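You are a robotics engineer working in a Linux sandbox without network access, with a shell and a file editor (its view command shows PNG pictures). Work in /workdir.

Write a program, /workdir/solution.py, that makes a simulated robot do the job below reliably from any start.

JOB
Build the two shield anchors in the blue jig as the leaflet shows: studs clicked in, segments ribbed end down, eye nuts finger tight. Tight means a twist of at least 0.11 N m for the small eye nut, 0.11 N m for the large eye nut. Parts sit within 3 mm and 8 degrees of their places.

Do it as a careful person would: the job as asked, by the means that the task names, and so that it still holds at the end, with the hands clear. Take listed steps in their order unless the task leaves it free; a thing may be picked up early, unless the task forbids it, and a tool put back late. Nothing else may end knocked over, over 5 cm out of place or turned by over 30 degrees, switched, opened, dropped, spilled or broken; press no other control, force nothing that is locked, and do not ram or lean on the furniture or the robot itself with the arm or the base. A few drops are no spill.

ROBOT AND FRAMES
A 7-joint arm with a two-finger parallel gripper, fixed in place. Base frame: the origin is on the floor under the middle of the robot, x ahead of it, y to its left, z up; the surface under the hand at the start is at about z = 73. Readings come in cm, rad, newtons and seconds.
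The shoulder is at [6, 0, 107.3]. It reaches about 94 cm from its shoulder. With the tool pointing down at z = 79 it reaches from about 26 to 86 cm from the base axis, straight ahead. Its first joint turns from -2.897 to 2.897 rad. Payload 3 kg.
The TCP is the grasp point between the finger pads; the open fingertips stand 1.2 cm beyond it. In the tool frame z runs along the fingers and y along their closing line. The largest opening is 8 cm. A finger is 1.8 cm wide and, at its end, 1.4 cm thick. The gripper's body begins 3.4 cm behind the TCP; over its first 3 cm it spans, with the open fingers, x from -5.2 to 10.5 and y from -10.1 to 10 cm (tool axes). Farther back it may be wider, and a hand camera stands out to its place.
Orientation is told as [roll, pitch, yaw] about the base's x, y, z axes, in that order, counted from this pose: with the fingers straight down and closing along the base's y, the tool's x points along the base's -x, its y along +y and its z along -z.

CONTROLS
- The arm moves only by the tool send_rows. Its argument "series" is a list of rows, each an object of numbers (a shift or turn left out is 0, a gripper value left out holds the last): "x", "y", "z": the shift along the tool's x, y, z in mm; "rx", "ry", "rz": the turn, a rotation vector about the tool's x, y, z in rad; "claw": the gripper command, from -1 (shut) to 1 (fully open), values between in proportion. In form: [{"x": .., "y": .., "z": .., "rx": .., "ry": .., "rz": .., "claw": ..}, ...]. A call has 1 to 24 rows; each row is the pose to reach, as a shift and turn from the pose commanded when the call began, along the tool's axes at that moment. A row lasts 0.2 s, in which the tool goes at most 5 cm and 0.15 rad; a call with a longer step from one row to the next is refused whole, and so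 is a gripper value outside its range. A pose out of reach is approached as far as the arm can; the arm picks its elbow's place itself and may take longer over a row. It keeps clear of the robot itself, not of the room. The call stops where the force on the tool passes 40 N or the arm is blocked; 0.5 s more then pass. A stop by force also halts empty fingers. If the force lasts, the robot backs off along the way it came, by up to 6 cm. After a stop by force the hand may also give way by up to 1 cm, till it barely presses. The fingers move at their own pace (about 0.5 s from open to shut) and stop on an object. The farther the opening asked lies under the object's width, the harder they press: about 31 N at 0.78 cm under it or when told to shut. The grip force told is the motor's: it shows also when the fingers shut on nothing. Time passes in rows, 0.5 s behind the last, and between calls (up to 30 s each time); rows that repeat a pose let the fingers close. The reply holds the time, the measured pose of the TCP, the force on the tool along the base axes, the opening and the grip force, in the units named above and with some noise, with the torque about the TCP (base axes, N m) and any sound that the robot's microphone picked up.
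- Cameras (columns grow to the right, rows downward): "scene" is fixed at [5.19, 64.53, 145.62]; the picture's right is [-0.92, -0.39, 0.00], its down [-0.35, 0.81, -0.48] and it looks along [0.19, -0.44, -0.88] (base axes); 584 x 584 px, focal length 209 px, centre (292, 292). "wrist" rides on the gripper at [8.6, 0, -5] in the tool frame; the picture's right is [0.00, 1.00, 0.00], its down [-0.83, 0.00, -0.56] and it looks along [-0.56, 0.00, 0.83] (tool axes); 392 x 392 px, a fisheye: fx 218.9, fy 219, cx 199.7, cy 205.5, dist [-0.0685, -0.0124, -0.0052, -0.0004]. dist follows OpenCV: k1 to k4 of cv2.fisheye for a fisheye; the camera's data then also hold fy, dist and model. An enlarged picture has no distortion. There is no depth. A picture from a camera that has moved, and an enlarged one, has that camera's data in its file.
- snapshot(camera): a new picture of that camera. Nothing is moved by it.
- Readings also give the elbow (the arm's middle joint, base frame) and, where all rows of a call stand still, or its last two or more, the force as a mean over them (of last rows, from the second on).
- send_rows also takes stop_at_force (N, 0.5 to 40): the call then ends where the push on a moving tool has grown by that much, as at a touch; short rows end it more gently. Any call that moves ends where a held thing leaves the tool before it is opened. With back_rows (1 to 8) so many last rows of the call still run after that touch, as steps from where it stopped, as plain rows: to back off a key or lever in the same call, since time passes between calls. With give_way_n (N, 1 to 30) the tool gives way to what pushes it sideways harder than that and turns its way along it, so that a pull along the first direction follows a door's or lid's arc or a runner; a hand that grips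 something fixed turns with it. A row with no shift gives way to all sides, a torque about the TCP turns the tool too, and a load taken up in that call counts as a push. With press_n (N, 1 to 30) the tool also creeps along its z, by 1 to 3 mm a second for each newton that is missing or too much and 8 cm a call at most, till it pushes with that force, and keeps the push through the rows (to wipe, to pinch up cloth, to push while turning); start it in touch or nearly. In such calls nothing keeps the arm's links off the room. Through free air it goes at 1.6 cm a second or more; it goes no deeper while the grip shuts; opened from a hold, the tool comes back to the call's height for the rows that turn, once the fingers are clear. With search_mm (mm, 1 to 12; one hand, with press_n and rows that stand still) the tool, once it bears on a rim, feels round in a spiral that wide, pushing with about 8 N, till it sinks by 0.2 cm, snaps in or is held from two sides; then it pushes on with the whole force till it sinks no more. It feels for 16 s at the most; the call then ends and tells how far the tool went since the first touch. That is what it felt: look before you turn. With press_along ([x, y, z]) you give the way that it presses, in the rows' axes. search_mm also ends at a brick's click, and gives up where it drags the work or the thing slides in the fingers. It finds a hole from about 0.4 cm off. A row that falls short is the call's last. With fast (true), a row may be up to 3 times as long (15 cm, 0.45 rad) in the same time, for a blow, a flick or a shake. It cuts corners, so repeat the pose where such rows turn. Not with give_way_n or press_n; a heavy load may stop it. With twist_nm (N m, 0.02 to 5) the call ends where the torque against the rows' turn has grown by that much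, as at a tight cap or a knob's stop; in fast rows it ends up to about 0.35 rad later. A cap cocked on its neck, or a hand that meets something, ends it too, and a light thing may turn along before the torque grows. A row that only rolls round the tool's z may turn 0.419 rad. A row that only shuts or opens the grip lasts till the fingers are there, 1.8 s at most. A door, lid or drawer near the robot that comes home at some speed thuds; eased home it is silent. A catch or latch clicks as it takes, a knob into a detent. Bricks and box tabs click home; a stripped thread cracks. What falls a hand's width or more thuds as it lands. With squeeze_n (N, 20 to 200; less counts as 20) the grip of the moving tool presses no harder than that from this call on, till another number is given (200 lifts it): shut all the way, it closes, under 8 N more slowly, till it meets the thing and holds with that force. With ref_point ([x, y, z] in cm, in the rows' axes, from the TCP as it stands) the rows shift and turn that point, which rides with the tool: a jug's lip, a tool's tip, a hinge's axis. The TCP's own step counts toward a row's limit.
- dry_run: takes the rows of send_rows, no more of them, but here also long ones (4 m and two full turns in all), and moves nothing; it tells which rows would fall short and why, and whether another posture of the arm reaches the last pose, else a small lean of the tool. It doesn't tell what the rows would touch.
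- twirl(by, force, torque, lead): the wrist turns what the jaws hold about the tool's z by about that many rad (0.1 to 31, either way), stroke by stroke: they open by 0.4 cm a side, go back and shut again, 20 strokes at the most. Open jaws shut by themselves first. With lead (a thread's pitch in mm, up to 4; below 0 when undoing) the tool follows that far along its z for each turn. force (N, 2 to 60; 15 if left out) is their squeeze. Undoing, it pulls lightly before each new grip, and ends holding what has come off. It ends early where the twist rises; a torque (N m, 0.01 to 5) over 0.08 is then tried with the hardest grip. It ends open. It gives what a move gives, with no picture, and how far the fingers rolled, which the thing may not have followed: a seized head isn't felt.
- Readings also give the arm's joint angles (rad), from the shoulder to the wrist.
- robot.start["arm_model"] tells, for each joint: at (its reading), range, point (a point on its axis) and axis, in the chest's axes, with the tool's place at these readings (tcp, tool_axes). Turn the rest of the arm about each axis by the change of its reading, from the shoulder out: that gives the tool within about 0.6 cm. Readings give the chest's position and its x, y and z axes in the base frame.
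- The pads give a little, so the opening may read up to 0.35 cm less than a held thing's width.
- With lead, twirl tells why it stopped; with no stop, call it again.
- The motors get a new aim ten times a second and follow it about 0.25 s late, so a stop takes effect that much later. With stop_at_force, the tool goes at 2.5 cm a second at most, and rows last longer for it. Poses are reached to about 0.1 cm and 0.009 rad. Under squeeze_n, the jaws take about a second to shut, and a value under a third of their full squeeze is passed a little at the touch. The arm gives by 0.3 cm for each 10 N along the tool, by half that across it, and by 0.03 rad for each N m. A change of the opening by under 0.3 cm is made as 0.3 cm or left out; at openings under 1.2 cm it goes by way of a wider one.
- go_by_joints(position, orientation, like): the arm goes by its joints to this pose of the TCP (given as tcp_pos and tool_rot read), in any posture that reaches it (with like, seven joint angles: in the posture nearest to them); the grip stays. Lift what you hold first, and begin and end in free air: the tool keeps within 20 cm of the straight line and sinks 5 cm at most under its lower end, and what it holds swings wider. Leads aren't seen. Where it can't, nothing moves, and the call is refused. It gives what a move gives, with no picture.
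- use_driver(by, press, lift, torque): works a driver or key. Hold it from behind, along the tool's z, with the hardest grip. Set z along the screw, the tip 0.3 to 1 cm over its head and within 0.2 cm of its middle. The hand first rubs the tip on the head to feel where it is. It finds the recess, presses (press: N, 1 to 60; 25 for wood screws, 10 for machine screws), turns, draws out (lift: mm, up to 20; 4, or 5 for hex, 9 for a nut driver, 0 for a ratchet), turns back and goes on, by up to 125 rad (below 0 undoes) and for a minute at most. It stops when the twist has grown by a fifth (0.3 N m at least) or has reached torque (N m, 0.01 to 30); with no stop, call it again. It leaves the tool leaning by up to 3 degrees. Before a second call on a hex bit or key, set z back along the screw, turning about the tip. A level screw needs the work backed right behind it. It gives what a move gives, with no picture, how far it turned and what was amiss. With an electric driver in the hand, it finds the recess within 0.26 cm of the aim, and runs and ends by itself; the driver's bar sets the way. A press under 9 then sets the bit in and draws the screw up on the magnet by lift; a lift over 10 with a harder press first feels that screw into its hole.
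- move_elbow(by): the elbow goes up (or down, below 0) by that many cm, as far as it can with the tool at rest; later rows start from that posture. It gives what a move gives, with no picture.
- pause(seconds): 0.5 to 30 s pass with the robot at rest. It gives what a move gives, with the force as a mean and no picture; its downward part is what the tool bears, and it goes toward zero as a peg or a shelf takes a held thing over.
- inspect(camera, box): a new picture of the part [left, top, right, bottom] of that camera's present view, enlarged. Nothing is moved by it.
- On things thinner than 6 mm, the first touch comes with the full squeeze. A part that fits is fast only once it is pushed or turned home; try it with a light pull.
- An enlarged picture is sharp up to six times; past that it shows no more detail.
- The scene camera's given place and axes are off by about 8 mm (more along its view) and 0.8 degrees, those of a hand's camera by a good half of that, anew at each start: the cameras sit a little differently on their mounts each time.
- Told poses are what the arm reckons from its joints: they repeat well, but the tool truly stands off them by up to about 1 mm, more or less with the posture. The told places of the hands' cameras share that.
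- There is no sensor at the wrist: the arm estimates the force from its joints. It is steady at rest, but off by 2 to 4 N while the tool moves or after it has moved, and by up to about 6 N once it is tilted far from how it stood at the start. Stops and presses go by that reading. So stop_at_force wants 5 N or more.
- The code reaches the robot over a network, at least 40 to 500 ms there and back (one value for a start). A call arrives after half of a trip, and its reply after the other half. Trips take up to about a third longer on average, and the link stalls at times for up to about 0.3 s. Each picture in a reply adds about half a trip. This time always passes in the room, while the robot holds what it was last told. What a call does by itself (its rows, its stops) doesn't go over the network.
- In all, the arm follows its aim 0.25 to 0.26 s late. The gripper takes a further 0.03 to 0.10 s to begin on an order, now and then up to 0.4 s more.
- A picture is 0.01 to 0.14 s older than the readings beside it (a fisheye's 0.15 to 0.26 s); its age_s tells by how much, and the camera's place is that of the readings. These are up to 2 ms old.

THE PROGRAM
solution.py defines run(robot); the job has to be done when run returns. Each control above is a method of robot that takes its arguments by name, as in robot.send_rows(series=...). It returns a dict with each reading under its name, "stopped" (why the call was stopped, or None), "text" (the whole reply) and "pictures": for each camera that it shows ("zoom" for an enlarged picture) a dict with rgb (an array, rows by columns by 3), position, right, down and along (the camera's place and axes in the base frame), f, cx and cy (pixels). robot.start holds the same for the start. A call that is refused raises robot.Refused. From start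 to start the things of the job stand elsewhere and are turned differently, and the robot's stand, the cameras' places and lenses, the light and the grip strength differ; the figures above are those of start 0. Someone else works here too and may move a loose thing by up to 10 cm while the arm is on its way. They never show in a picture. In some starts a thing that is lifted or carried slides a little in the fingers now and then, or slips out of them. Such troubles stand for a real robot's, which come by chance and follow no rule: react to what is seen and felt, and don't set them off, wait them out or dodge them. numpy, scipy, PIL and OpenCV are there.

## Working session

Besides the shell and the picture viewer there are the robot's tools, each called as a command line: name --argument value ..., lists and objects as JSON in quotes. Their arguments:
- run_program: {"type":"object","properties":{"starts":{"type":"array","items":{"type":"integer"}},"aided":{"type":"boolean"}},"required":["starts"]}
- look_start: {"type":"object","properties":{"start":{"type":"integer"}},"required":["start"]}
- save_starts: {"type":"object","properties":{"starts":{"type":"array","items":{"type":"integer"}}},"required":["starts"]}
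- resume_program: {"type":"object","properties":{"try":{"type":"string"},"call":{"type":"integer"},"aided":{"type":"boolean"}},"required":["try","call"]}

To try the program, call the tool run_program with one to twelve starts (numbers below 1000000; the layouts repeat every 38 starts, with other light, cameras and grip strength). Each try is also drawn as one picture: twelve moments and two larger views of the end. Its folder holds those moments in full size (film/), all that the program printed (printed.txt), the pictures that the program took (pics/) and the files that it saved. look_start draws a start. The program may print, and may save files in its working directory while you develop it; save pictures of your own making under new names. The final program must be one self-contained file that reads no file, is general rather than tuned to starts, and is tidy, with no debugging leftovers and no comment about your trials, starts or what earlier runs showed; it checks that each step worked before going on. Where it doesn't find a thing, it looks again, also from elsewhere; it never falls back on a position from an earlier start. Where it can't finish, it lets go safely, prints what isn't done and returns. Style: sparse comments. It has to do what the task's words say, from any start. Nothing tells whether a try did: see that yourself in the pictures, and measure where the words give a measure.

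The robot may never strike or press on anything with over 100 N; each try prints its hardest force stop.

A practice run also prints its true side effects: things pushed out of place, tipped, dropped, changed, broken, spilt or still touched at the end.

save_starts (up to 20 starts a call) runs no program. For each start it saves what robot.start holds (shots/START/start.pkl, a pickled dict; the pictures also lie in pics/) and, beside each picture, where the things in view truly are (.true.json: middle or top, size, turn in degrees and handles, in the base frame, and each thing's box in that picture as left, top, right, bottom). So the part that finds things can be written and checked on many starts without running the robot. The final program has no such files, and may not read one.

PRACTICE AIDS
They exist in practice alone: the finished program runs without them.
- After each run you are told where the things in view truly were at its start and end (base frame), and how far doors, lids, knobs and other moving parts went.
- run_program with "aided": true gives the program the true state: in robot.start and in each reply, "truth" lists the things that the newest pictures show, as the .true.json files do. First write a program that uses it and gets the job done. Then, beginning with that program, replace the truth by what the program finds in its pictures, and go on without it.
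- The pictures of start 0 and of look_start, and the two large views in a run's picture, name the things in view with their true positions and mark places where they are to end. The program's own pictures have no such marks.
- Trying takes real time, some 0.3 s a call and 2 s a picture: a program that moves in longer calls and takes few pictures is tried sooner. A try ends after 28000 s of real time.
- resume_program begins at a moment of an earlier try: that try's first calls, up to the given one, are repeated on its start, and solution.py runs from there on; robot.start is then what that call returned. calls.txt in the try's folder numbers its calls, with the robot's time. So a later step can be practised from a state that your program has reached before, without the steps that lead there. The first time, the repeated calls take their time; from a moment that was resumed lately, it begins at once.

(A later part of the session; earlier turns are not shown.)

```bash
cd /workdir && cat src/f_find.py src/g_plan.py
```

```text
# ---------------------------------------------------------------- finding things

SURE, SEEN, STILL_THERE = 0.62, 0.48, 0.4


def floor_grid(frame, xs, ys, step):
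    x, y = np.meshgrid(np.arange(*xs, step), np.arange(*ys, step))
    return frame(np.dstack([x, y, 0 * x]))


def best_rectangle(mask, step, half, yaws, allowed):
    """The score, cell and yaw of the rectangle that stands out best in a map."""
    reach = int((norm(half) + 4) / step)
    u, v = np.meshgrid(*[np.arange(-reach, reach + 1) * step] * 2)
    found = []
    for yaw in yaws:
        beyond = np.maximum(np.abs(u * np.cos(yaw) + v * np.sin(yaw)) - half[0],
                            np.abs(v * np.cos(yaw) - u * np.sin(yaw)) - half[1])
        inside, around = beyond < 0, (beyond >= 0) & (beyond < 3)
        scores = cv2.filter2D(np.float32(mask), -1, inside / inside.sum() - around / around.sum()) * allowed
        found.append((scores.max(), np.unravel_index(scores.argmax(), scores.shape), yaw))
    return max(found)


def spot_jig(pictures, kin):
    """The jig's rough pose from its blue plate, with y pointing away from the robot."""
    cells = floor_grid(Pose((TABLE_Z + 1.5) * EZ), (-40, 100), (-90, 90), 0.5)
    found = []
    for picture in pictures:
        rgb = picture.sample(np.float32(picture.rgb), picture.pixels(cells)) + 4
        blue = np.clip(4 * np.log(rgb[..., 2] / rgb[..., 0]) - 1, 0, 1) * picture.shows(cells)
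        score, cell, yaw = best_rectangle(blue, 0.5, (10.5, 3.8), np.arange(36) * 5 * DEG,
                                          np.abs(kin.radius(cells) - 58) < 28)
        if score > 0.15:
            points = cells[blue > min(0.5, blue.max() / 2)]
            points = points[np.all(np.abs(Pose(cells[cell], rot(yaw * EZ)).local(points)) < (18, 7, 1), 1)]
            middle, sides, angle = cv2.minAreaRect(np.float32([cells[cell], *points])[:, :2].copy())
            yaw = (angle + 90 * (sides[0] < sides[1])) * DEG
            yaw += np.pi * (np.sin(kin.bearing(middle) - yaw) < 0)
            found.append(Body(JIG, Pose((*middle, TABLE_Z), rot(yaw * EZ)), score))
    return best_of(found) if found else None


def find_boards(frame, pictures):
    cells = floor_grid(frame, BENCH_X, BENCH_Y, 0.5)
    warmth = np.ma.median(np.ma.array([p.sample(p.tones, p.pixels(cells))[..., 1:].sum(-1) for p in pictures],
                                      mask=[~p.shows(cells) for p in pictures]), axis=0)
    wood = np.clip(4 * (warmth - np.ma.median(warmth)) - 0.5, 0, 1).filled(0)
    boards = []
    for shape, side in zip(BOARDS, (-1, 1)):
        _, cell, yaw = best_rectangle(wood, 0.5, (11.5, 11), np.arange(-45, 45, 3) * DEG,
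                                      frame.local(cells)[..., 0] * side > 0)
        guesses = [Body(shape, Pose(cells[cell], frame.R @ rot((yaw + (quarter + fine) * DEG) * EZ)))
                   for quarter in (0, 90, 180, 270) for fine in (-4, -2, 0, 2, 4)]
        views = [p for p in pictures if p.shows(cells[cell], -100)]
        boards.append(search(guesses, views, grid((2.4, 2.4, 0), 0.3), (1, 1, 0.05, 0.002, 0.002, 0.05), keep=2))
    return boards


def find_leaflet(frame, pictures):
    guesses = [Body(LEAFLET, frame @ Pose((0, 22, 0.7), rot(yaw * DEG * EZ) @ rot(60 * DEG * EX)))
               for yaw in range(-21, 22, 3)]
    return search(guesses, pictures, grid((20, 10, 0), 0.5) @ frame.R.T, (1, 1, 0.2, 0.02, 0.01, 0.05), axes=frame.R)


def find_chest(frame, pictures):
    guess = Body(CHEST, frame @ Pose(CHEST_CORNER))
    return search([guess], pictures, grid((2, 3, 1), 0.25) @ frame.R.T, (1, 1, 0.3, 0.002, 0.002, 0.01))


def home_places(board, shape):
    """Where a part stands in its holder."""
    places = {"stud": [(7.5, 8, BOARD_TOP)], "washer": [(7, 0, BOARD_TOP + 0.8)],
              "segment": [(x, 8.1 - shape.middle[0], BOARD_TOP) for x in SLOTS_X]}
    return [board.pose @ Pose(p, rot(90 * DEG * EZ)) for p in places.get(shape.kind, [])]


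def resting(shape, R):
    return Pose((*-(R @ shape.middle)[:2], -(shape.points @ R[2]).min()), R)


def rests(shape, usual):
    """The poses in which a part can lie on the ground, its middle over the origin."""
    upright = (0 * EX, 1)
    ways = {"stud": ([], [(92.5 * EX, 36), upright]),
            "segment": ([(0 * EX, 12)], [(-90 * EY, 36), (88 * EY, 36)]),
            "band": ([upright], [(90 * EX, 18), (30 * EX, 8)]),
            "ferrule": ([upright], [(180 * EX, 1), (90 * EX, 18), (30 * EX, 8)]),
            "washer": ([upright], [(25 * EX, 8)]),
            "eye nut": ([(106 * EX, 20)], [(0 * EX, 12)])}[shape.kind][not usual]
    for tilt, count in ways:
        for turn in spins(count):
            yield resting(shape, turn.R @ rot(tilt * DEG))


def lay_downs(shape):
    """Sets of poses in which a part can be put down, the handiest first."""
    ways = {"stud": [[0 * EY], [92.5 * EY, -92.5 * EY]], "segment": [[0 * EY], [-90 * EY, 88 * EY]],
            "eye nut": [[106 * EX, -106 * EX], [0 * EX]], "ferrule": [[0 * EY], [103 * EY, -103 * EY], [180 * EY]]}
    return [[resting(shape, turn.R @ rot(tilt * DEG)) for tilt in tilts for turn in spins(12)]
            for tilts in ways.get(shape.kind, [[0 * EY]])]


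def ground(fixed, points):
    """The points moved onto the table, or onto the plate or rack that is there."""
    cells = np.c_[points[:, :2], np.full(len(points), fixed[0].pose.p[2])]
    heights = np.zeros(len(cells))
    for body, height in itertools.product(fixed[:3], (BOARD_TOP, PLATE_TOP, RACK_TOP)):
        heights[body.distance(cells + (height - 0.25) * EZ) < 0] = height
    return cells + heights[:, None] * EZ


def levelled(body, fixed):
    """A body that is nearly level, and nearly on the ground, is taken to be quite so."""
    pose = body.pose
    for up in (pose.z, -pose.z, *[pose.R[:, 0]] * (body.shape.kind == "segment")):
        if up[2] > np.cos(6 * DEG):
            pose = pose.turned(turn_onto(up, EZ), body.middle)
    points = pose(body.shape.points)
    gap = np.min(points[:, 2] - ground(fixed, points)[:, 2])
    lift = -gap if abs(gap) < 0.3 else max(fixed[0].pose.p[2] - points[:, 2].min(), 0)
    return Body(body.shape, pose.shifted(lift * EZ), body.score)


def centred(held, gripped):
    """A body in the tool frame as the fingers square it up when they close on its point gripped."""
    R = held.pose.R
    if held.shape.kind in ROUND:
        R = R @ rot(np.arctan2(-R[1, 0], R[1, 1]) * EZ)
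    if held.shape.kind == "eye nut" and abs(R[1, 0]) > 0.7:
        R = turn_onto(R[:, 2], R[:, 2] * (1, 0, 1)) @ R
    else:
        across = R[:, np.abs(R[1]).argmax()]
        R = turn_onto(across, across * EY) @ R
    return Body(held.shape, Pose(held.pose(gripped) * (1, 0, 1) - R @ gripped, R))


def rest_variants(body):
    """The body, and the ways in which it may be propped up on an edge."""
    if body.shape.kind in ("stud", "segment"):
        if body.pose.z[2] > 0.9:
            return [body.turned(a * DEG * EZ) for a in ((0, -12, 12) if body.shape.kind == "segment" else (0,))]
        across = unit(np.cross(body.pose.z, EZ))
        return [Body(body.shape, body.pose.shifted(abs(tilt) / 25 * EZ)).turned((tilt * across + yaw * EZ) * DEG)
                for tilt in (0, -9, 9, -18, 18) for yaw in (0, -4, 4, -8, 8)]
    tilt = (14 if body.shape.kind == "eye nut" else 22) * DEG
    return [body] + [body.turned(tilt * heading(a)) for a in np.arange(8) * np.pi / 4]


def lookalikes(body):
    """The body the other way round, where that has much the same outline."""
    if body.shape.kind == "ferrule":
        return [body.turned(np.pi * body.pose.R[:, 0])]
    if body.shape.kind == "segment":
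        return [body.turned(np.pi * axis) for axis in body.pose.R.T[:1 if body.pose.z[2] > 0.9 else 3]]
    return []


def rest_spread(body):
    standing = body.shape.kind in ("stud", "segment") and body.pose.z[2] > 0.99
    return (0.4, 0.4, 0.06, 0.012, 0.012, 0.3) if standing else (0.4, 0.4, 0.2, 0.15, 0.15, 0.2)


def busy_places(pictures, cells, limit):
    """Places on the ground where something seems to lie, the plainest first."""
    logs = np.ma.array([np.ma.log(picture.clutter(cells + EZ) + 0.02) for picture in pictures])
    busy = np.ma.exp(logs.mean(0)).filled(0)
    left = busy.copy()
    while left.max() > limit:
        peak = cells[np.unravel_index(left.argmax(), left.shape)]
        centre = cells[(norm(cells - peak) < 5.5) & (left > limit)].mean(0)
        centre = centre if norm(centre - peak) < 3 else peak
        left[norm(cells - centre) < 4.5] = 0
        yield centre


def sightings(shape, usual, pictures, cells, count):
    """Rough poses on the ground cells at which the pictures suggest the part."""
    poses = list(rests(shape, usual))
    votes, seen = np.zeros((len(poses), len(cells))), np.full((len(poses), len(cells)), 20.0)
    for picture in pictures:
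        shown = np.flatnonzero(picture.shows(cells, -10))
        if len(shown):
            centre = cells[shown].mean(0)
            for k, pose in enumerate(poses):
                points, tangents = thin(*shape.edges(pose.local(picture.pose.p - centre)), 50)
                more = picture.votes(pose(points) + centre, tangents @ pose.R.T, cells[shown] - centre, 0.2)
                votes[k, shown] += more[0]
                seen[k, shown] += more[1]
    scores = votes / seen
    for _ in range(count * bool(poses)):
        k, cell = np.unravel_index(scores.argmax(), scores.shape)
        yield Body(shape, poses[k].shifted(cells[cell]), scores[k, cell])
        alike = [norm(rotvec(pose.R @ poses[k].R.T)) < 1.6 for pose in poses]
        scores[np.ix_(alike, norm(cells - cells[cell]) < 2)] = 0


def settle(guess, pictures, others):
    spread = rest_spread(guess)
    return search(rest_variants(guess), pictures, grid((0.45, 0.45, 3 * spread[2]), 0.15), spread, others, keep=2)


def looks_right(body, pictures, others, table_warmth):
    colours = [colour for colour in (picture.colour(body, others) for picture in pictures) if colour]
    brightness, warmth = np.mean(colours or [(0, 0)], 0) - (0, table_warmth)
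    return {"bronze": warmth > 0.1, "black": brightness < -0.3 and warmth < 0.3,
            "steel": brightness > -0.45 and warmth < 0.3}[body.shape.finish]


def overlap(part, other):
    """Whether a part claims the room of another body."""
    if norm(part.middle - other.middle) > part.shape.reach + other.shape.reach:
        return False
    if other.shape.kind not in PARTS[0]:
        return np.mean(other.distance(part.points + 0.2 * EZ) < -0.1) > 0.05
    return norm(part.middle - other.middle) < 1 or max(np.mean(part.distance(other.points) < 0.05),
                                                       np.mean(other.distance(part.points) < 0.05)) > 0.1


# ---------------------------------------------------------------- planning

SAFE_HEIGHT = 16.5
PAD_MIDDLE, PAD_HALF = 0.32, 0.88
BACK_OFF = Pose(-4.5 * EZ)

Grasp = collections.namedtuple("Grasp", "pose width slack fits cost")
Station = collections.namedtuple("Station", "cost index pose hover q")
Pick = collections.namedtuple("Pick", "cost part station grasp opening squeeze floor low")


class Relief:
    """The heights of all things on the table, widened by each of the margins."""
    CELL = 0.15
    MARGINS = (0.15, 0.3, 0.6, 1.2, 2.4)

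    def __init__(self, frame, bodies):
        self.frame = frame @ Pose((-72, -40, 0))
        self.size = np.int32(np.array([144, 100]) / self.CELL)
        heights = np.zeros(self.size.prod(), "f4")
        for body in bodies:
            np.maximum.at(heights, *self.cells(body.points))
        layers = [heights.reshape(self.size)]
        for growth in np.diff([0, *self.MARGINS]):
            reach = round(growth / self.CELL)
            disc = norm(grid((reach, reach), 1)).reshape(2 * reach + 1, -1) < reach + 0.45
            layers.append(cv2.dilate(layers[-1], np.uint8(disc)))
        self.heights = np.reshape(layers[1:], (len(self.MARGINS), -1))

    def cells(self, points):
        local = np.float32(self.frame.local(points))
        cell = np.clip(np.int32(local[..., :2] / self.CELL), 0, self.size - 1)
        return cell[..., 0] * self.size[1] + cell[..., 1], local[..., 2]

    def depths(self, points):
        """For each margin, how far each point lies under the relief."""
        cells, z = self.cells(points)
        return self.heights[:, cells] - z


@functools.cache
def grasps(shape):
    """Tool poses in the part's frame. Slack is how far the fingers may be raised off an obstacle."""
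    found = []

    def add(leans, turns, at, edge, width, slack, cost=0.0, fits=True, frame=Pose()):
        for lean, turn in itertools.product({s * a * DEG for a in leans for s in (-1, 1)}, turns):
            R = rot(turn * DEG * EZ) @ rot(lean * EY) @ TOOL_DOWN
            pad = np.array([at[0], 0, at[1] + edge * PAD_HALF * (abs(np.cos(lean)) + abs(np.sin(lean)))])
            found.append(Grasp(frame @ Pose(pad - PAD_MIDDLE * R[:, 2], R), width, slack, fits,
                               cost + 1.5 * abs(abs(lean) - leans[0] * DEG)))

    leans, level = (0, 8, 15, 22, 30, 38, 45, 60, 75, 90), (90, 75, 105, 60, 120, 45, 135, 30, 150)
    if shape.kind == "stud":
        add(leans, [0], (0, shape.height - 1.9), 0, 2 * shape.rim, 0.5)
        add((90, 75, 60), [0], (0, shape.height - 4.0), 0, 2 * shape.rim, 0.5, 1.2)
        add(level, [0], (0, 4.5), 0, 2 * shape.rim, 0.5, 1.2, False)
    elif shape.kind == "segment":
        corner, back = shape.rim * heading(SEGMENT_HALF), shape.inner * np.cos(SEGMENT_HALF)
        add(leans[:-1], (0, 180), (corner[0] + 0.2, shape.height - 1.15), 1, 2 * corner[1], 0.3)
        add([90], (0, 180), (corner[0], shape.height - 1.35), 1, 2 * corner[1], 0.75, 1.2)
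        add(leans, (90, 270), ((back + shape.rim) / 2, shape.height - 2), 1, shape.rim - back, 0.5, 1, False)
        add(level[:7], (0, 180), (corner[0], 4.8), 0, 2 * corner[1], 0.9, 1, False)
    elif shape.kind == "eye nut":
        u = shape.unit
        add(leans[:5], (0, 180), (0, 6.1 * u - PAD_MIDDLE), 0, 1.6 * u, 0)
        for slant in (0, -12, 12, -24, 24):
            eye = Pose(3.56 * u * EZ, rot(slant * DEG * EY))
            add(level, (90, 270), (0, 0), 0, 7.3 * u, 0.6, abs(slant) / 20, slant == 0, eye)
        for side in (-1, 1):
            collar = Pose(0.8 * u * EZ, rot(side * 90 * DEG * EX))
            add(leans[:7], (0, 180), (0, 0.9 * u), 1, 1.6 * u, 0.4, 1, False, collar)
        add(level[:7], (90, 270), (0, u), -1, 2 * shape.rim, 0.5, 3, False)
    else:
        lowest, slack = (-0.5, 0.7) if shape.kind == "washer" else (0.2, 0.35)
        add(leans, [0], (0, lowest), 1, 2 * shape.rim, slack)
        add((180, 165, 150, 135), [0], (0, shape.height - lowest), -1, 2 * shape.rim, slack, 0, False)
    return sorted(found, key=lambda grasp: grasp.cost)


def placed(poses, points):
    return np.array([pose(points) for pose in poses])


class Planner:
    PALM = np.concatenate([box.surface(1.1) for box in Hand.BODY])
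    BALL = np.array([-EZ, *[np.cos(a) * heading(k * np.pi / 4) - np.sin(a) * EZ for a in (0, 0.8) for k in range(8)]])
    FINGER_COSTS = np.array([2.0, 0.8, 0.0])
    PALM_COSTS = np.array([0.0, 0.4, 1.2, np.inf])

    def __init__(self, kin, frame, bodies):
        self.kin, self.frame, self.relief = kin, frame, Relief(frame, bodies)

    def palm_costs(self, poses):
        depths = self.relief.depths(placed(poses, self.PALM))[2:].max(-1)
        return self.PALM_COSTS[np.sum(depths > -0.45, 0)]

    def links_clear(self, q):
        _, R, joints, axes = self.kin.forward(q)
        elbow, wrist, last = joints[:, 3], joints[:, 5], joints[:, 6]
        balls = [(wrist + part * (elbow - wrist), 6.5) for part in (0, 0.15, 0.3, 0.5)]
        balls += [(wrist + side * 7 * axes[:, 5], 5.5) for side in (-1, 1)]
        balls += [(last + along * R[:, :, 2], 5.0) for along in (-3, -7, -11.5)]
        points = np.concatenate([centre[:, None] + radius * self.BALL for centre, radius in balls], 1)
        return self.relief.depths(points)[-1].max(-1) < -1

    def station(self, poses, load, costs=0.0, back_off=False):
        """The cheapest of the tool poses that can be reached straight down from a safe height."""
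        costs = costs + self.palm_costs(poses)
        if back_off:
            costs = costs + self.palm_costs([pose @ BACK_OFF for pose in poses])
        indices = np.flatnonzero(np.isfinite(costs))
        if not len(indices):
            return None
        poses = [poses[k] for k in indices]
        q, strain = self.kin.postures(poses)
        hovers = [x.shifted(max(self.frame.p[2] + SAFE_HEIGHT - x(load)[:, 2].min(), 4) * EZ) for x in poses]
        q_hover, ok = self.kin.solve(hovers, q)
        if back_off:
            ok &= self.kin.solve([pose @ BACK_OFF for pose in poses], q)[1]
        total = np.where(ok & self.links_clear(q), costs[indices] + (strain + self.kin.strain(q_hover)) / 2, np.inf)
        k = total.argmin()
        return Station(total[k], indices[k], poses[k], hovers[k], q_hover[k]) if np.isfinite(total[k]) else None

    def take(self, part, grasp):
        """The best way to come down on the part with this grasp."""
        turns = spins(24 if part.shape.kind in ROUND else 1)
        poses = [part.pose @ turn @ grasp.pose for turn in turns]
        poses = [pose for pose in poses if pose.z[2] < 0.1 and abs(pose.R[2, 1]) < 0.6]
        if not poses:
            return None
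        openings = [grasp.width + gap for gap in (2.0, 1.2, 0.8)]
        depths = [self.relief.depths(placed(poses, Hand(opening).points))[:3].max(-1) for opening in openings]
        depths = np.concatenate(depths) + 0.1
        lifts = np.maximum(depths, 0)
        costs = np.where(lifts <= grasp.slack, 2 * lifts + np.tile(self.FINGER_COSTS, 3)[:, None], np.inf)
        choice = costs.argmin(0)
        depths = depths[choice, np.arange(len(poses))]
        poses = [pose.shifted(max(depth, 0) * EZ) for pose, depth in zip(poses, depths)]
        tilts = [2 * abs(pose.R[2, 1]) for pose in poses]
        station = self.station(poses, Hand(8).points, costs.min(0) + tilts)
        if not station:
            return None
        depth = depths[station.index]
        squeeze = 20 if part.shape.kind == "segment" and part.pose.z[2] > 0.9 else 200
        return Pick(grasp.cost + station.cost, part, station, grasp, openings[choice[station.index] // 3],
                    squeeze, station.pose.p[2] + min(depth, 0), depth > 0.5)

    def put(self, held, seats):
        """The best way to bring a held body, given in the tool frame, to one of the seats."""
        poses = [seat @ held.pose.inv() for seat in seats]
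        return self.station(poses, np.r_[held.points, Hand(8).points], back_off=True)

    def plan(self, part, seats=None, fitting=False, failed=()):
        """The cheapest pick of the part that also serves to bring it to one of the seats."""
        best = None
        for grasp in grasps(part.shape):
            handicap = 0.3 * failed.count(grasp) ** 2
            if (fitting and not grasp.fits) or (best and grasp.cost + handicap >= best.cost):
                continue
            pick = self.take(part, grasp)
            if pick and (not best or pick.cost + handicap < best.cost):
                put = seats and self.put(Body(part.shape, grasp.pose.inv()), seats)
                cost = pick.cost + handicap + (put.cost if put else np.inf if seats else 0)
                if cost < (best.cost if best else np.inf):
                    best = pick._replace(cost=cost)
        return best

    def free_spots(self, count):
        """Places on the table with the most room around them, in easy reach."""
        cells = floor_grid(self.frame, (-34, 44), (-24, 22), 1.0)
        free = self.relief.depths(cells)[2] < 0.3
        room = ndimage.distance_transform_edt(np.pad(free, 1))[1:-1, 1:-1]
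        merit = np.minimum(room, 9) - 0.5 * np.maximum(np.abs(self.kin.radius(cells) - 56) - 14, 0)
        for _ in range(count):
            spot = cells[np.unravel_index(merit.argmax(), merit.shape)]
            merit[norm(cells - spot) < 6] = -np.inf
            yield spot

    def intrusion(self, postures, load):
        """How far the hand and its load come into the widest relief on the joints' way."""
        q = np.concatenate([np.linspace(a, b, 20) for a, b in zip(postures, postures[1:])])
        poses = [Pose(p, R) for p, R in zip(*self.kin.forward(q)[:2])]
        depths = self.relief.depths(placed(poses, np.r_[self.PALM, load]))[2:].max(-1)
        allowed = np.maximum(depths[:, [0, -1]].max(1, keepdims=True) + 0.2, -1.5)
        return max((depths - allowed).max(), 0) + 3 * (not self.links_clear(q).all())

    def route(self, start, goal, load):
        """Postures from start to goal, by way of higher and nearer ones where the direct way isn't clear."""
        routes = [[start, goal]]
        ends = [self.kin.pose(q) for q in routes[0]]
        hub = self.frame((0, -8, 0))
        for rise, inward in ((5, 0.0), (5, 0.15), (10, 0.05), (10, 0.3), (18, 0.3), (18, 0.7)):
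            if not self.intrusion(routes[-1], load):
                return routes[-1]
            vias = [end.shifted(rise * EZ + inward * (hub - end.p) * (1, 1, 0)) for end in ends]
            routes.append([start, *self.kin.solve(vias, routes[0])[0], goal])
        return min(routes, key=lambda route: self.intrusion(route, load))
```

```bash
cd /workdir && cat src/h_bench.py src/i_scout.py
```

```text
# ---------------------------------------------------------------- the bench

EMPTY = 0.4


class Lost(Exception):
    """A part isn't as it should be; carries a message and the place to look at."""


class Stuck(Exception):
    """The job can't go on."""


class Bench:
    """What is known about the things on the table, and the arm's ways among them."""

    def __init__(self, arm):
        self.arm, self.kin = arm, arm.kin
        self.frame = Pose((55, 0, TABLE_Z), rot(-90 * DEG * EZ))
        self.fixed, self.loose, self.built, self.refuted = [], [], [], []
        self.held = None
        self.planned = None, None

    @property
    def bodies(self):
        return self.fixed + self.loose + self.built

    @property
    def planner(self):
        state = [self.frame, *self.bodies]
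        if self.planned[0] != state:
            self.planned = state, Planner(self.kin, self.frame, self.bodies)
        return self.planned[1]

    @property
    def load(self):
        points = Hand(self.arm.opening).points
        return np.r_[points, self.held.points[::3]] if self.held else points

    def around(self, point, but=None):
        return [body for body in self.bodies if body is not but and body.shape.kind not in ("leaflet", "chest")
                and norm(body.middle - point) < body.shape.reach + 9]

    def missing(self):
        """How many parts of each shape are unaccounted for."""
        needed = {shape: 3 if kind == "segment" else 1 for parts in PARTS for kind, shape in parts.items()}
        return collections.Counter(needed) - collections.Counter(body.shape for body in self.loose + self.built)

    def rise(self):
        arm = self.arm
        lack = self.frame.p[2] + SAFE_HEIGHT - arm.aim(self.load)[:, 2].min()
        if lack > 0.5 and not arm.move(arm.aim.shifted(lack * EZ)) and not arm.reply["stopped"]:
            lack = self.frame.p[2] + SAFE_HEIGHT - arm.aim(self.load)[:, 2].min()
            arm.move(arm.aim.shifted(lack * (EZ - 0.4 * heading(self.kin.bearing(arm.aim.p)))))

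    def travel(self, goal, q):
        self.rise()
        postures = self.planner.route(self.arm.q, q, self.load)
        for k in range(1, len(postures)):
            self.leg(postures[k - 1], postures[k], goal if k == len(postures) - 1 else None)

    def leg(self, start, end, goal=None):
        self.check_hold()
        change = np.abs(end - start).max()
        if change < 2:
            try:
                arrived = self.arm.swing(goal or self.kin.pose(end), end)
                self.check_hold()
                if not arrived:
                    raise Stuck(f"the arm was stopped on its way: {self.arm.reply['stopped']}")
                return
            except self.arm.robot.Refused as refusal:
                if change < 0.3:
                    raise Stuck(f"the arm found no way: {refusal}") from refusal
        self.leg(start, (start + end) / 2)
        self.leg((start + end) / 2, end, goal)

    def go(self, poses):
        """Goes to the first of the poses that is in easy reach."""
        q, strain = self.kin.postures(poses)
        costs = strain + 0.25 * np.arange(len(poses)) + self.planner.palm_costs(poses)
        k = np.where(self.planner.links_clear(q), costs, np.inf).argmin()
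        if np.isfinite(costs[k]):
            self.travel(poses[k], q[k])
        return np.isfinite(costs[k])

    def check_hold(self):
        if self.held and self.arm.opening < EMPTY:
            raise Lost(f"the {self.held.shape.name} slipped out", self.arm.tool.p)


# ---------------------------------------------------------------- looking around

class Scout:
    """Finds the jig, the furniture and the loose parts with the wrist camera."""
    JIG_VIEWS = ((0, -25, 24, 0), (0, 15, 27, 10), (-70, -10, 24, 0), (70, -10, 24, 0), (150, -25, 26, 0),
                 (0, 0, 20, 0))
    EYES = [(x, -8, 42) for x in (-28, -8, 12, 32)]
    TILES = [(x, y, 2) for x in (-33, -9, 15, 39) for y in (-12, 15)]

    def __init__(self, bench):
        self.bench, self.arm, self.kin = bench, bench.arm, bench.kin
        self.boards, self.warmth = [], 0.0

    def put_eye(self, eye):
        bearing = self.kin.bearing(eye)
        eye = eye + heading(bearing) * (np.clip(self.kin.radius(eye), 35, 62) - self.kin.radius(eye))
        axes = [tool_axes(bearing, lean * DEG) for lean in (-10, 0, 10)]
        return self.bench.go([self.arm.viewpoint(eye - back * heading(bearing), 0, R) for back in (0, 10) for R in axes])

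    def tour(self, eyes, sights):
        """Pictures of each sight, a centre and a radius, from the eyes nearest to it."""
        pictures = [[] for _ in sights]
        for eye in sorted(eyes, key=lambda eye: norm(eye - self.arm.tool.p)):
            near = [k for k, (centre, _) in enumerate(sights)
                    if norm(eye - centre) < np.sort(norm(eyes - centre))[1] + 4]
            if near and self.put_eye(eye):
                for k in near:
                    pictures[k].append(self.arm.look(*sights[k]))
        return pictures

    def spot_jig(self):
        arm = self.arm
        pictures = [Picture(data) for data in arm.robot.start["pictures"].values()]
        for bearing in (0, 45, 90, -45, -90, 0):
            jig = spot_jig(pictures, self.kin)
            if jig:
                axes = [tool_axes(self.kin.bearing(jig.middle), lean * DEG) for lean in (-15, -5, 5)]
                self.bench.go([arm.viewpoint(jig.middle, 40, R) for R in axes])
                jig = spot_jig([arm.look(jig.middle, 17)], self.kin)
                if jig:
                    yield jig
            self.put_eye(self.kin.shoulder + 40 * heading(bearing * DEG) + 12 * EZ)
            pictures = [Picture(arm.robot.snapshot(camera="wrist")["pictures"]["wrist"])]

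    def find_jig(self):
        """Measures the jig, and with it how the camera sits on the hand."""
        arm, bench = self.arm, self.bench
        for jig in self.spot_jig():
            bench.frame, bench.fixed = jig.pose, [jig]
            of_fingers, of_jig = [], []
            for opening in (3, 8):
                arm.grip(opening)
                of_fingers += [(arm.look(arm.tool(side * (opening / 2 + 0.5) * EY), 1.8), arm.opening)
                               for side in (-1, 1)]
            ends = jig.pose([(-7.5, 0, 2.5), (7.5, 0, 2.5)])
            for yaw, lean, distance, above in self.JIG_VIEWS:
                axes = [tool_axes(self.kin.bearing(jig.middle) + yaw * DEG, (lean + more) * DEG) for more in (0, 10, 20)]
                if bench.go([arm.viewpoint(jig.pose(5 * EZ), distance, R, above * DEG) for R in axes]):
                    of_jig += [arm.look(end, 5.5) for end in ends]
            for x in (26, -22):
                if self.put_eye(jig.pose((x, -8, 36))):
                    of_jig += [arm.look(end, 5.5) for end in ends]
            for picture, _ in of_fingers:
                picture.fingers.pose = picture.told @ arm.told_mount.inv()
            mount, jig = calibrate(jig, of_jig, of_fingers)
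            if jig.score > 0.3:
                arm.mount, bench.frame, bench.fixed = mount, jig.pose, [jig]
                return
        raise Stuck("the jig wasn't found")

    def find_chest(self):
        arm, frame, pictures = self.arm, self.bench.frame, []
        corner = frame(np.add(CHEST_CORNER, (-6, 7, 0)))
        for eye in frame([(-26, -10, 46), (-34, -20, 46), (-20, 0, 48)]):
            yaw = np.arctan2(*(corner - eye)[1::-1])
            if self.bench.go([arm.viewpoint(eye, 0, tool_axes(yaw, lean * DEG)) for lean in (10, 0, 20)]):
                pictures.append(arm.look(corner, 14))
        return find_chest(frame, pictures)

    def survey(self, shift, limit):
        """Takes stock of the whole table anew."""
        bench, frame = self.bench, self.bench.frame
        eyes = frame(np.add(self.EYES, shift))
        sights = [((0, 28, 13), 30), *[(tile, 15) for tile in self.TILES]]
        chest = bench.fixed[-1] if bench.fixed[-1].shape is CHEST else self.find_chest()
        of_leaflet, *tiles = self.tour(eyes, [(frame(centre), radius) for centre, radius in sights])
        tiles = sum(tiles, [])
        self.warmth = np.median([np.median(tile.tones[..., 1:].sum(-1)) for tile in tiles])
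        self.boards = find_boards(frame, tiles)
        bench.fixed = [Body(JIG, frame), *self.boards, find_leaflet(frame, of_leaflet), chest]
        bench.loose = []
        self.collect(tiles, eyes, floor_grid(frame, BENCH_X, BENCH_Y, 0.5), limit)

    def search_near(self, place):
        frame = Pose((*place[:2], self.bench.frame.p[2]), rot(self.kin.bearing(place) * EZ))
        eyes = frame([(-14, -9, 38), (-14, 9, 38)])
        x, y, _ = self.bench.frame.local(place)
        xs, ys = np.clip((x - 17, x + 17), *BENCH_X), np.clip((y - 17, y + 17), *BENCH_Y)
        self.collect(self.tour(eyes, [(frame(2 * EZ), 16)])[0], eyes, floor_grid(self.bench.frame, xs, ys, 0.5), 0.5)

    def complete(self):
        """Surveys the table from changing places while a part is missing."""
        for shift, limit in (((0, 0, 0), 0.7), ((4, 12, -2), 0.4), ((-2, -8, -4), 0.25)):
            if self.bench.missing():
                self.survey(shift, limit)

    def collect(self, pictures, eyes, cells, limit):
        """Looks closely wherever the pictures show something, and takes note of the missing parts among it."""
        bench, known = self.bench, list(self.bench.loose)
        for picture in pictures:
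            picture.blank([*bench.bodies, picture.fingers])
        homes = [Body(shape, pose) for shape in bench.missing() for pose in home_places(self.boards[shape.size], shape)
                 if norm(cells - pose.p).min() < 3]
        sites = list(itertools.islice(busy_places(pictures, cells, limit), 30))
        sights = [(site + 2 * EZ, 8) for site in sites]
        for home in homes:
            if all(norm(home.middle - centre) > 4 for centre, _ in sights):
                sights.append((home.middle, 7))
        views, found = self.tour(eyes, sights), []

        def note(body, close_ups, bonus):
            body.score -= 0.08 * sum(old.shape is body.shape and norm(old.middle - body.middle) < 1
                                     for old in bench.refuted)
            if body.score > SEEN and looks_right(body, close_ups, bench.fixed[:3], self.warmth):
                found.append(Body(body.shape, body.pose, body.score + bonus))
                choose(SURE)

        def choose(least):
            bench.loose = list(known)
            for body in sorted(found, key=lambda body: -body.score - 0.03 * body.shape.reach):
                if body.score > least and bench.missing()[body.shape]:
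                    if not any(overlap(body, other) for other in bench.loose + bench.built):
                        bench.loose.append(levelled(body, bench.fixed))

        for home in homes:
            close_ups = views[np.argmin([norm(home.middle - centre) for centre, _ in sights])]
            body = search([home], close_ups, grid((0.3, 0.3, 0), 0.1), rest_spread(home), bench.fixed[:3])
            note(body, close_ups, 0.12)
        for usual, (site, close_ups) in itertools.product((True, False), zip(sites, views)):
            others = bench.around(site)
            for picture in close_ups if bench.missing() else []:
                picture.blank(others)
            spots = bench.frame.local(site) + grid((5.1, 5.1, 0), 0.3)
            on_table = np.all(spots[:, :2] == np.clip(spots[:, :2], *np.transpose([BENCH_X, BENCH_Y])), 1)
            spots = ground(bench.fixed, bench.frame(spots[on_table]))
            guesses = [guess for shape in bench.missing() for guess in sightings(shape, usual, close_ups, spots, 2)]
            for guess in sorted(guesses, key=lambda guess: -guess.score)[:8]:
                if guess.score > 0.3 and not any(overlap(guess, part) for part in bench.loose if part.score > 0.7):
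                    body = settle(guess, close_ups, others)
                    if not any(overlap(body, other) for other in bench.fixed):
                        note(body, close_ups, 0.04 if usual else 0)
        choose(SEEN)
```

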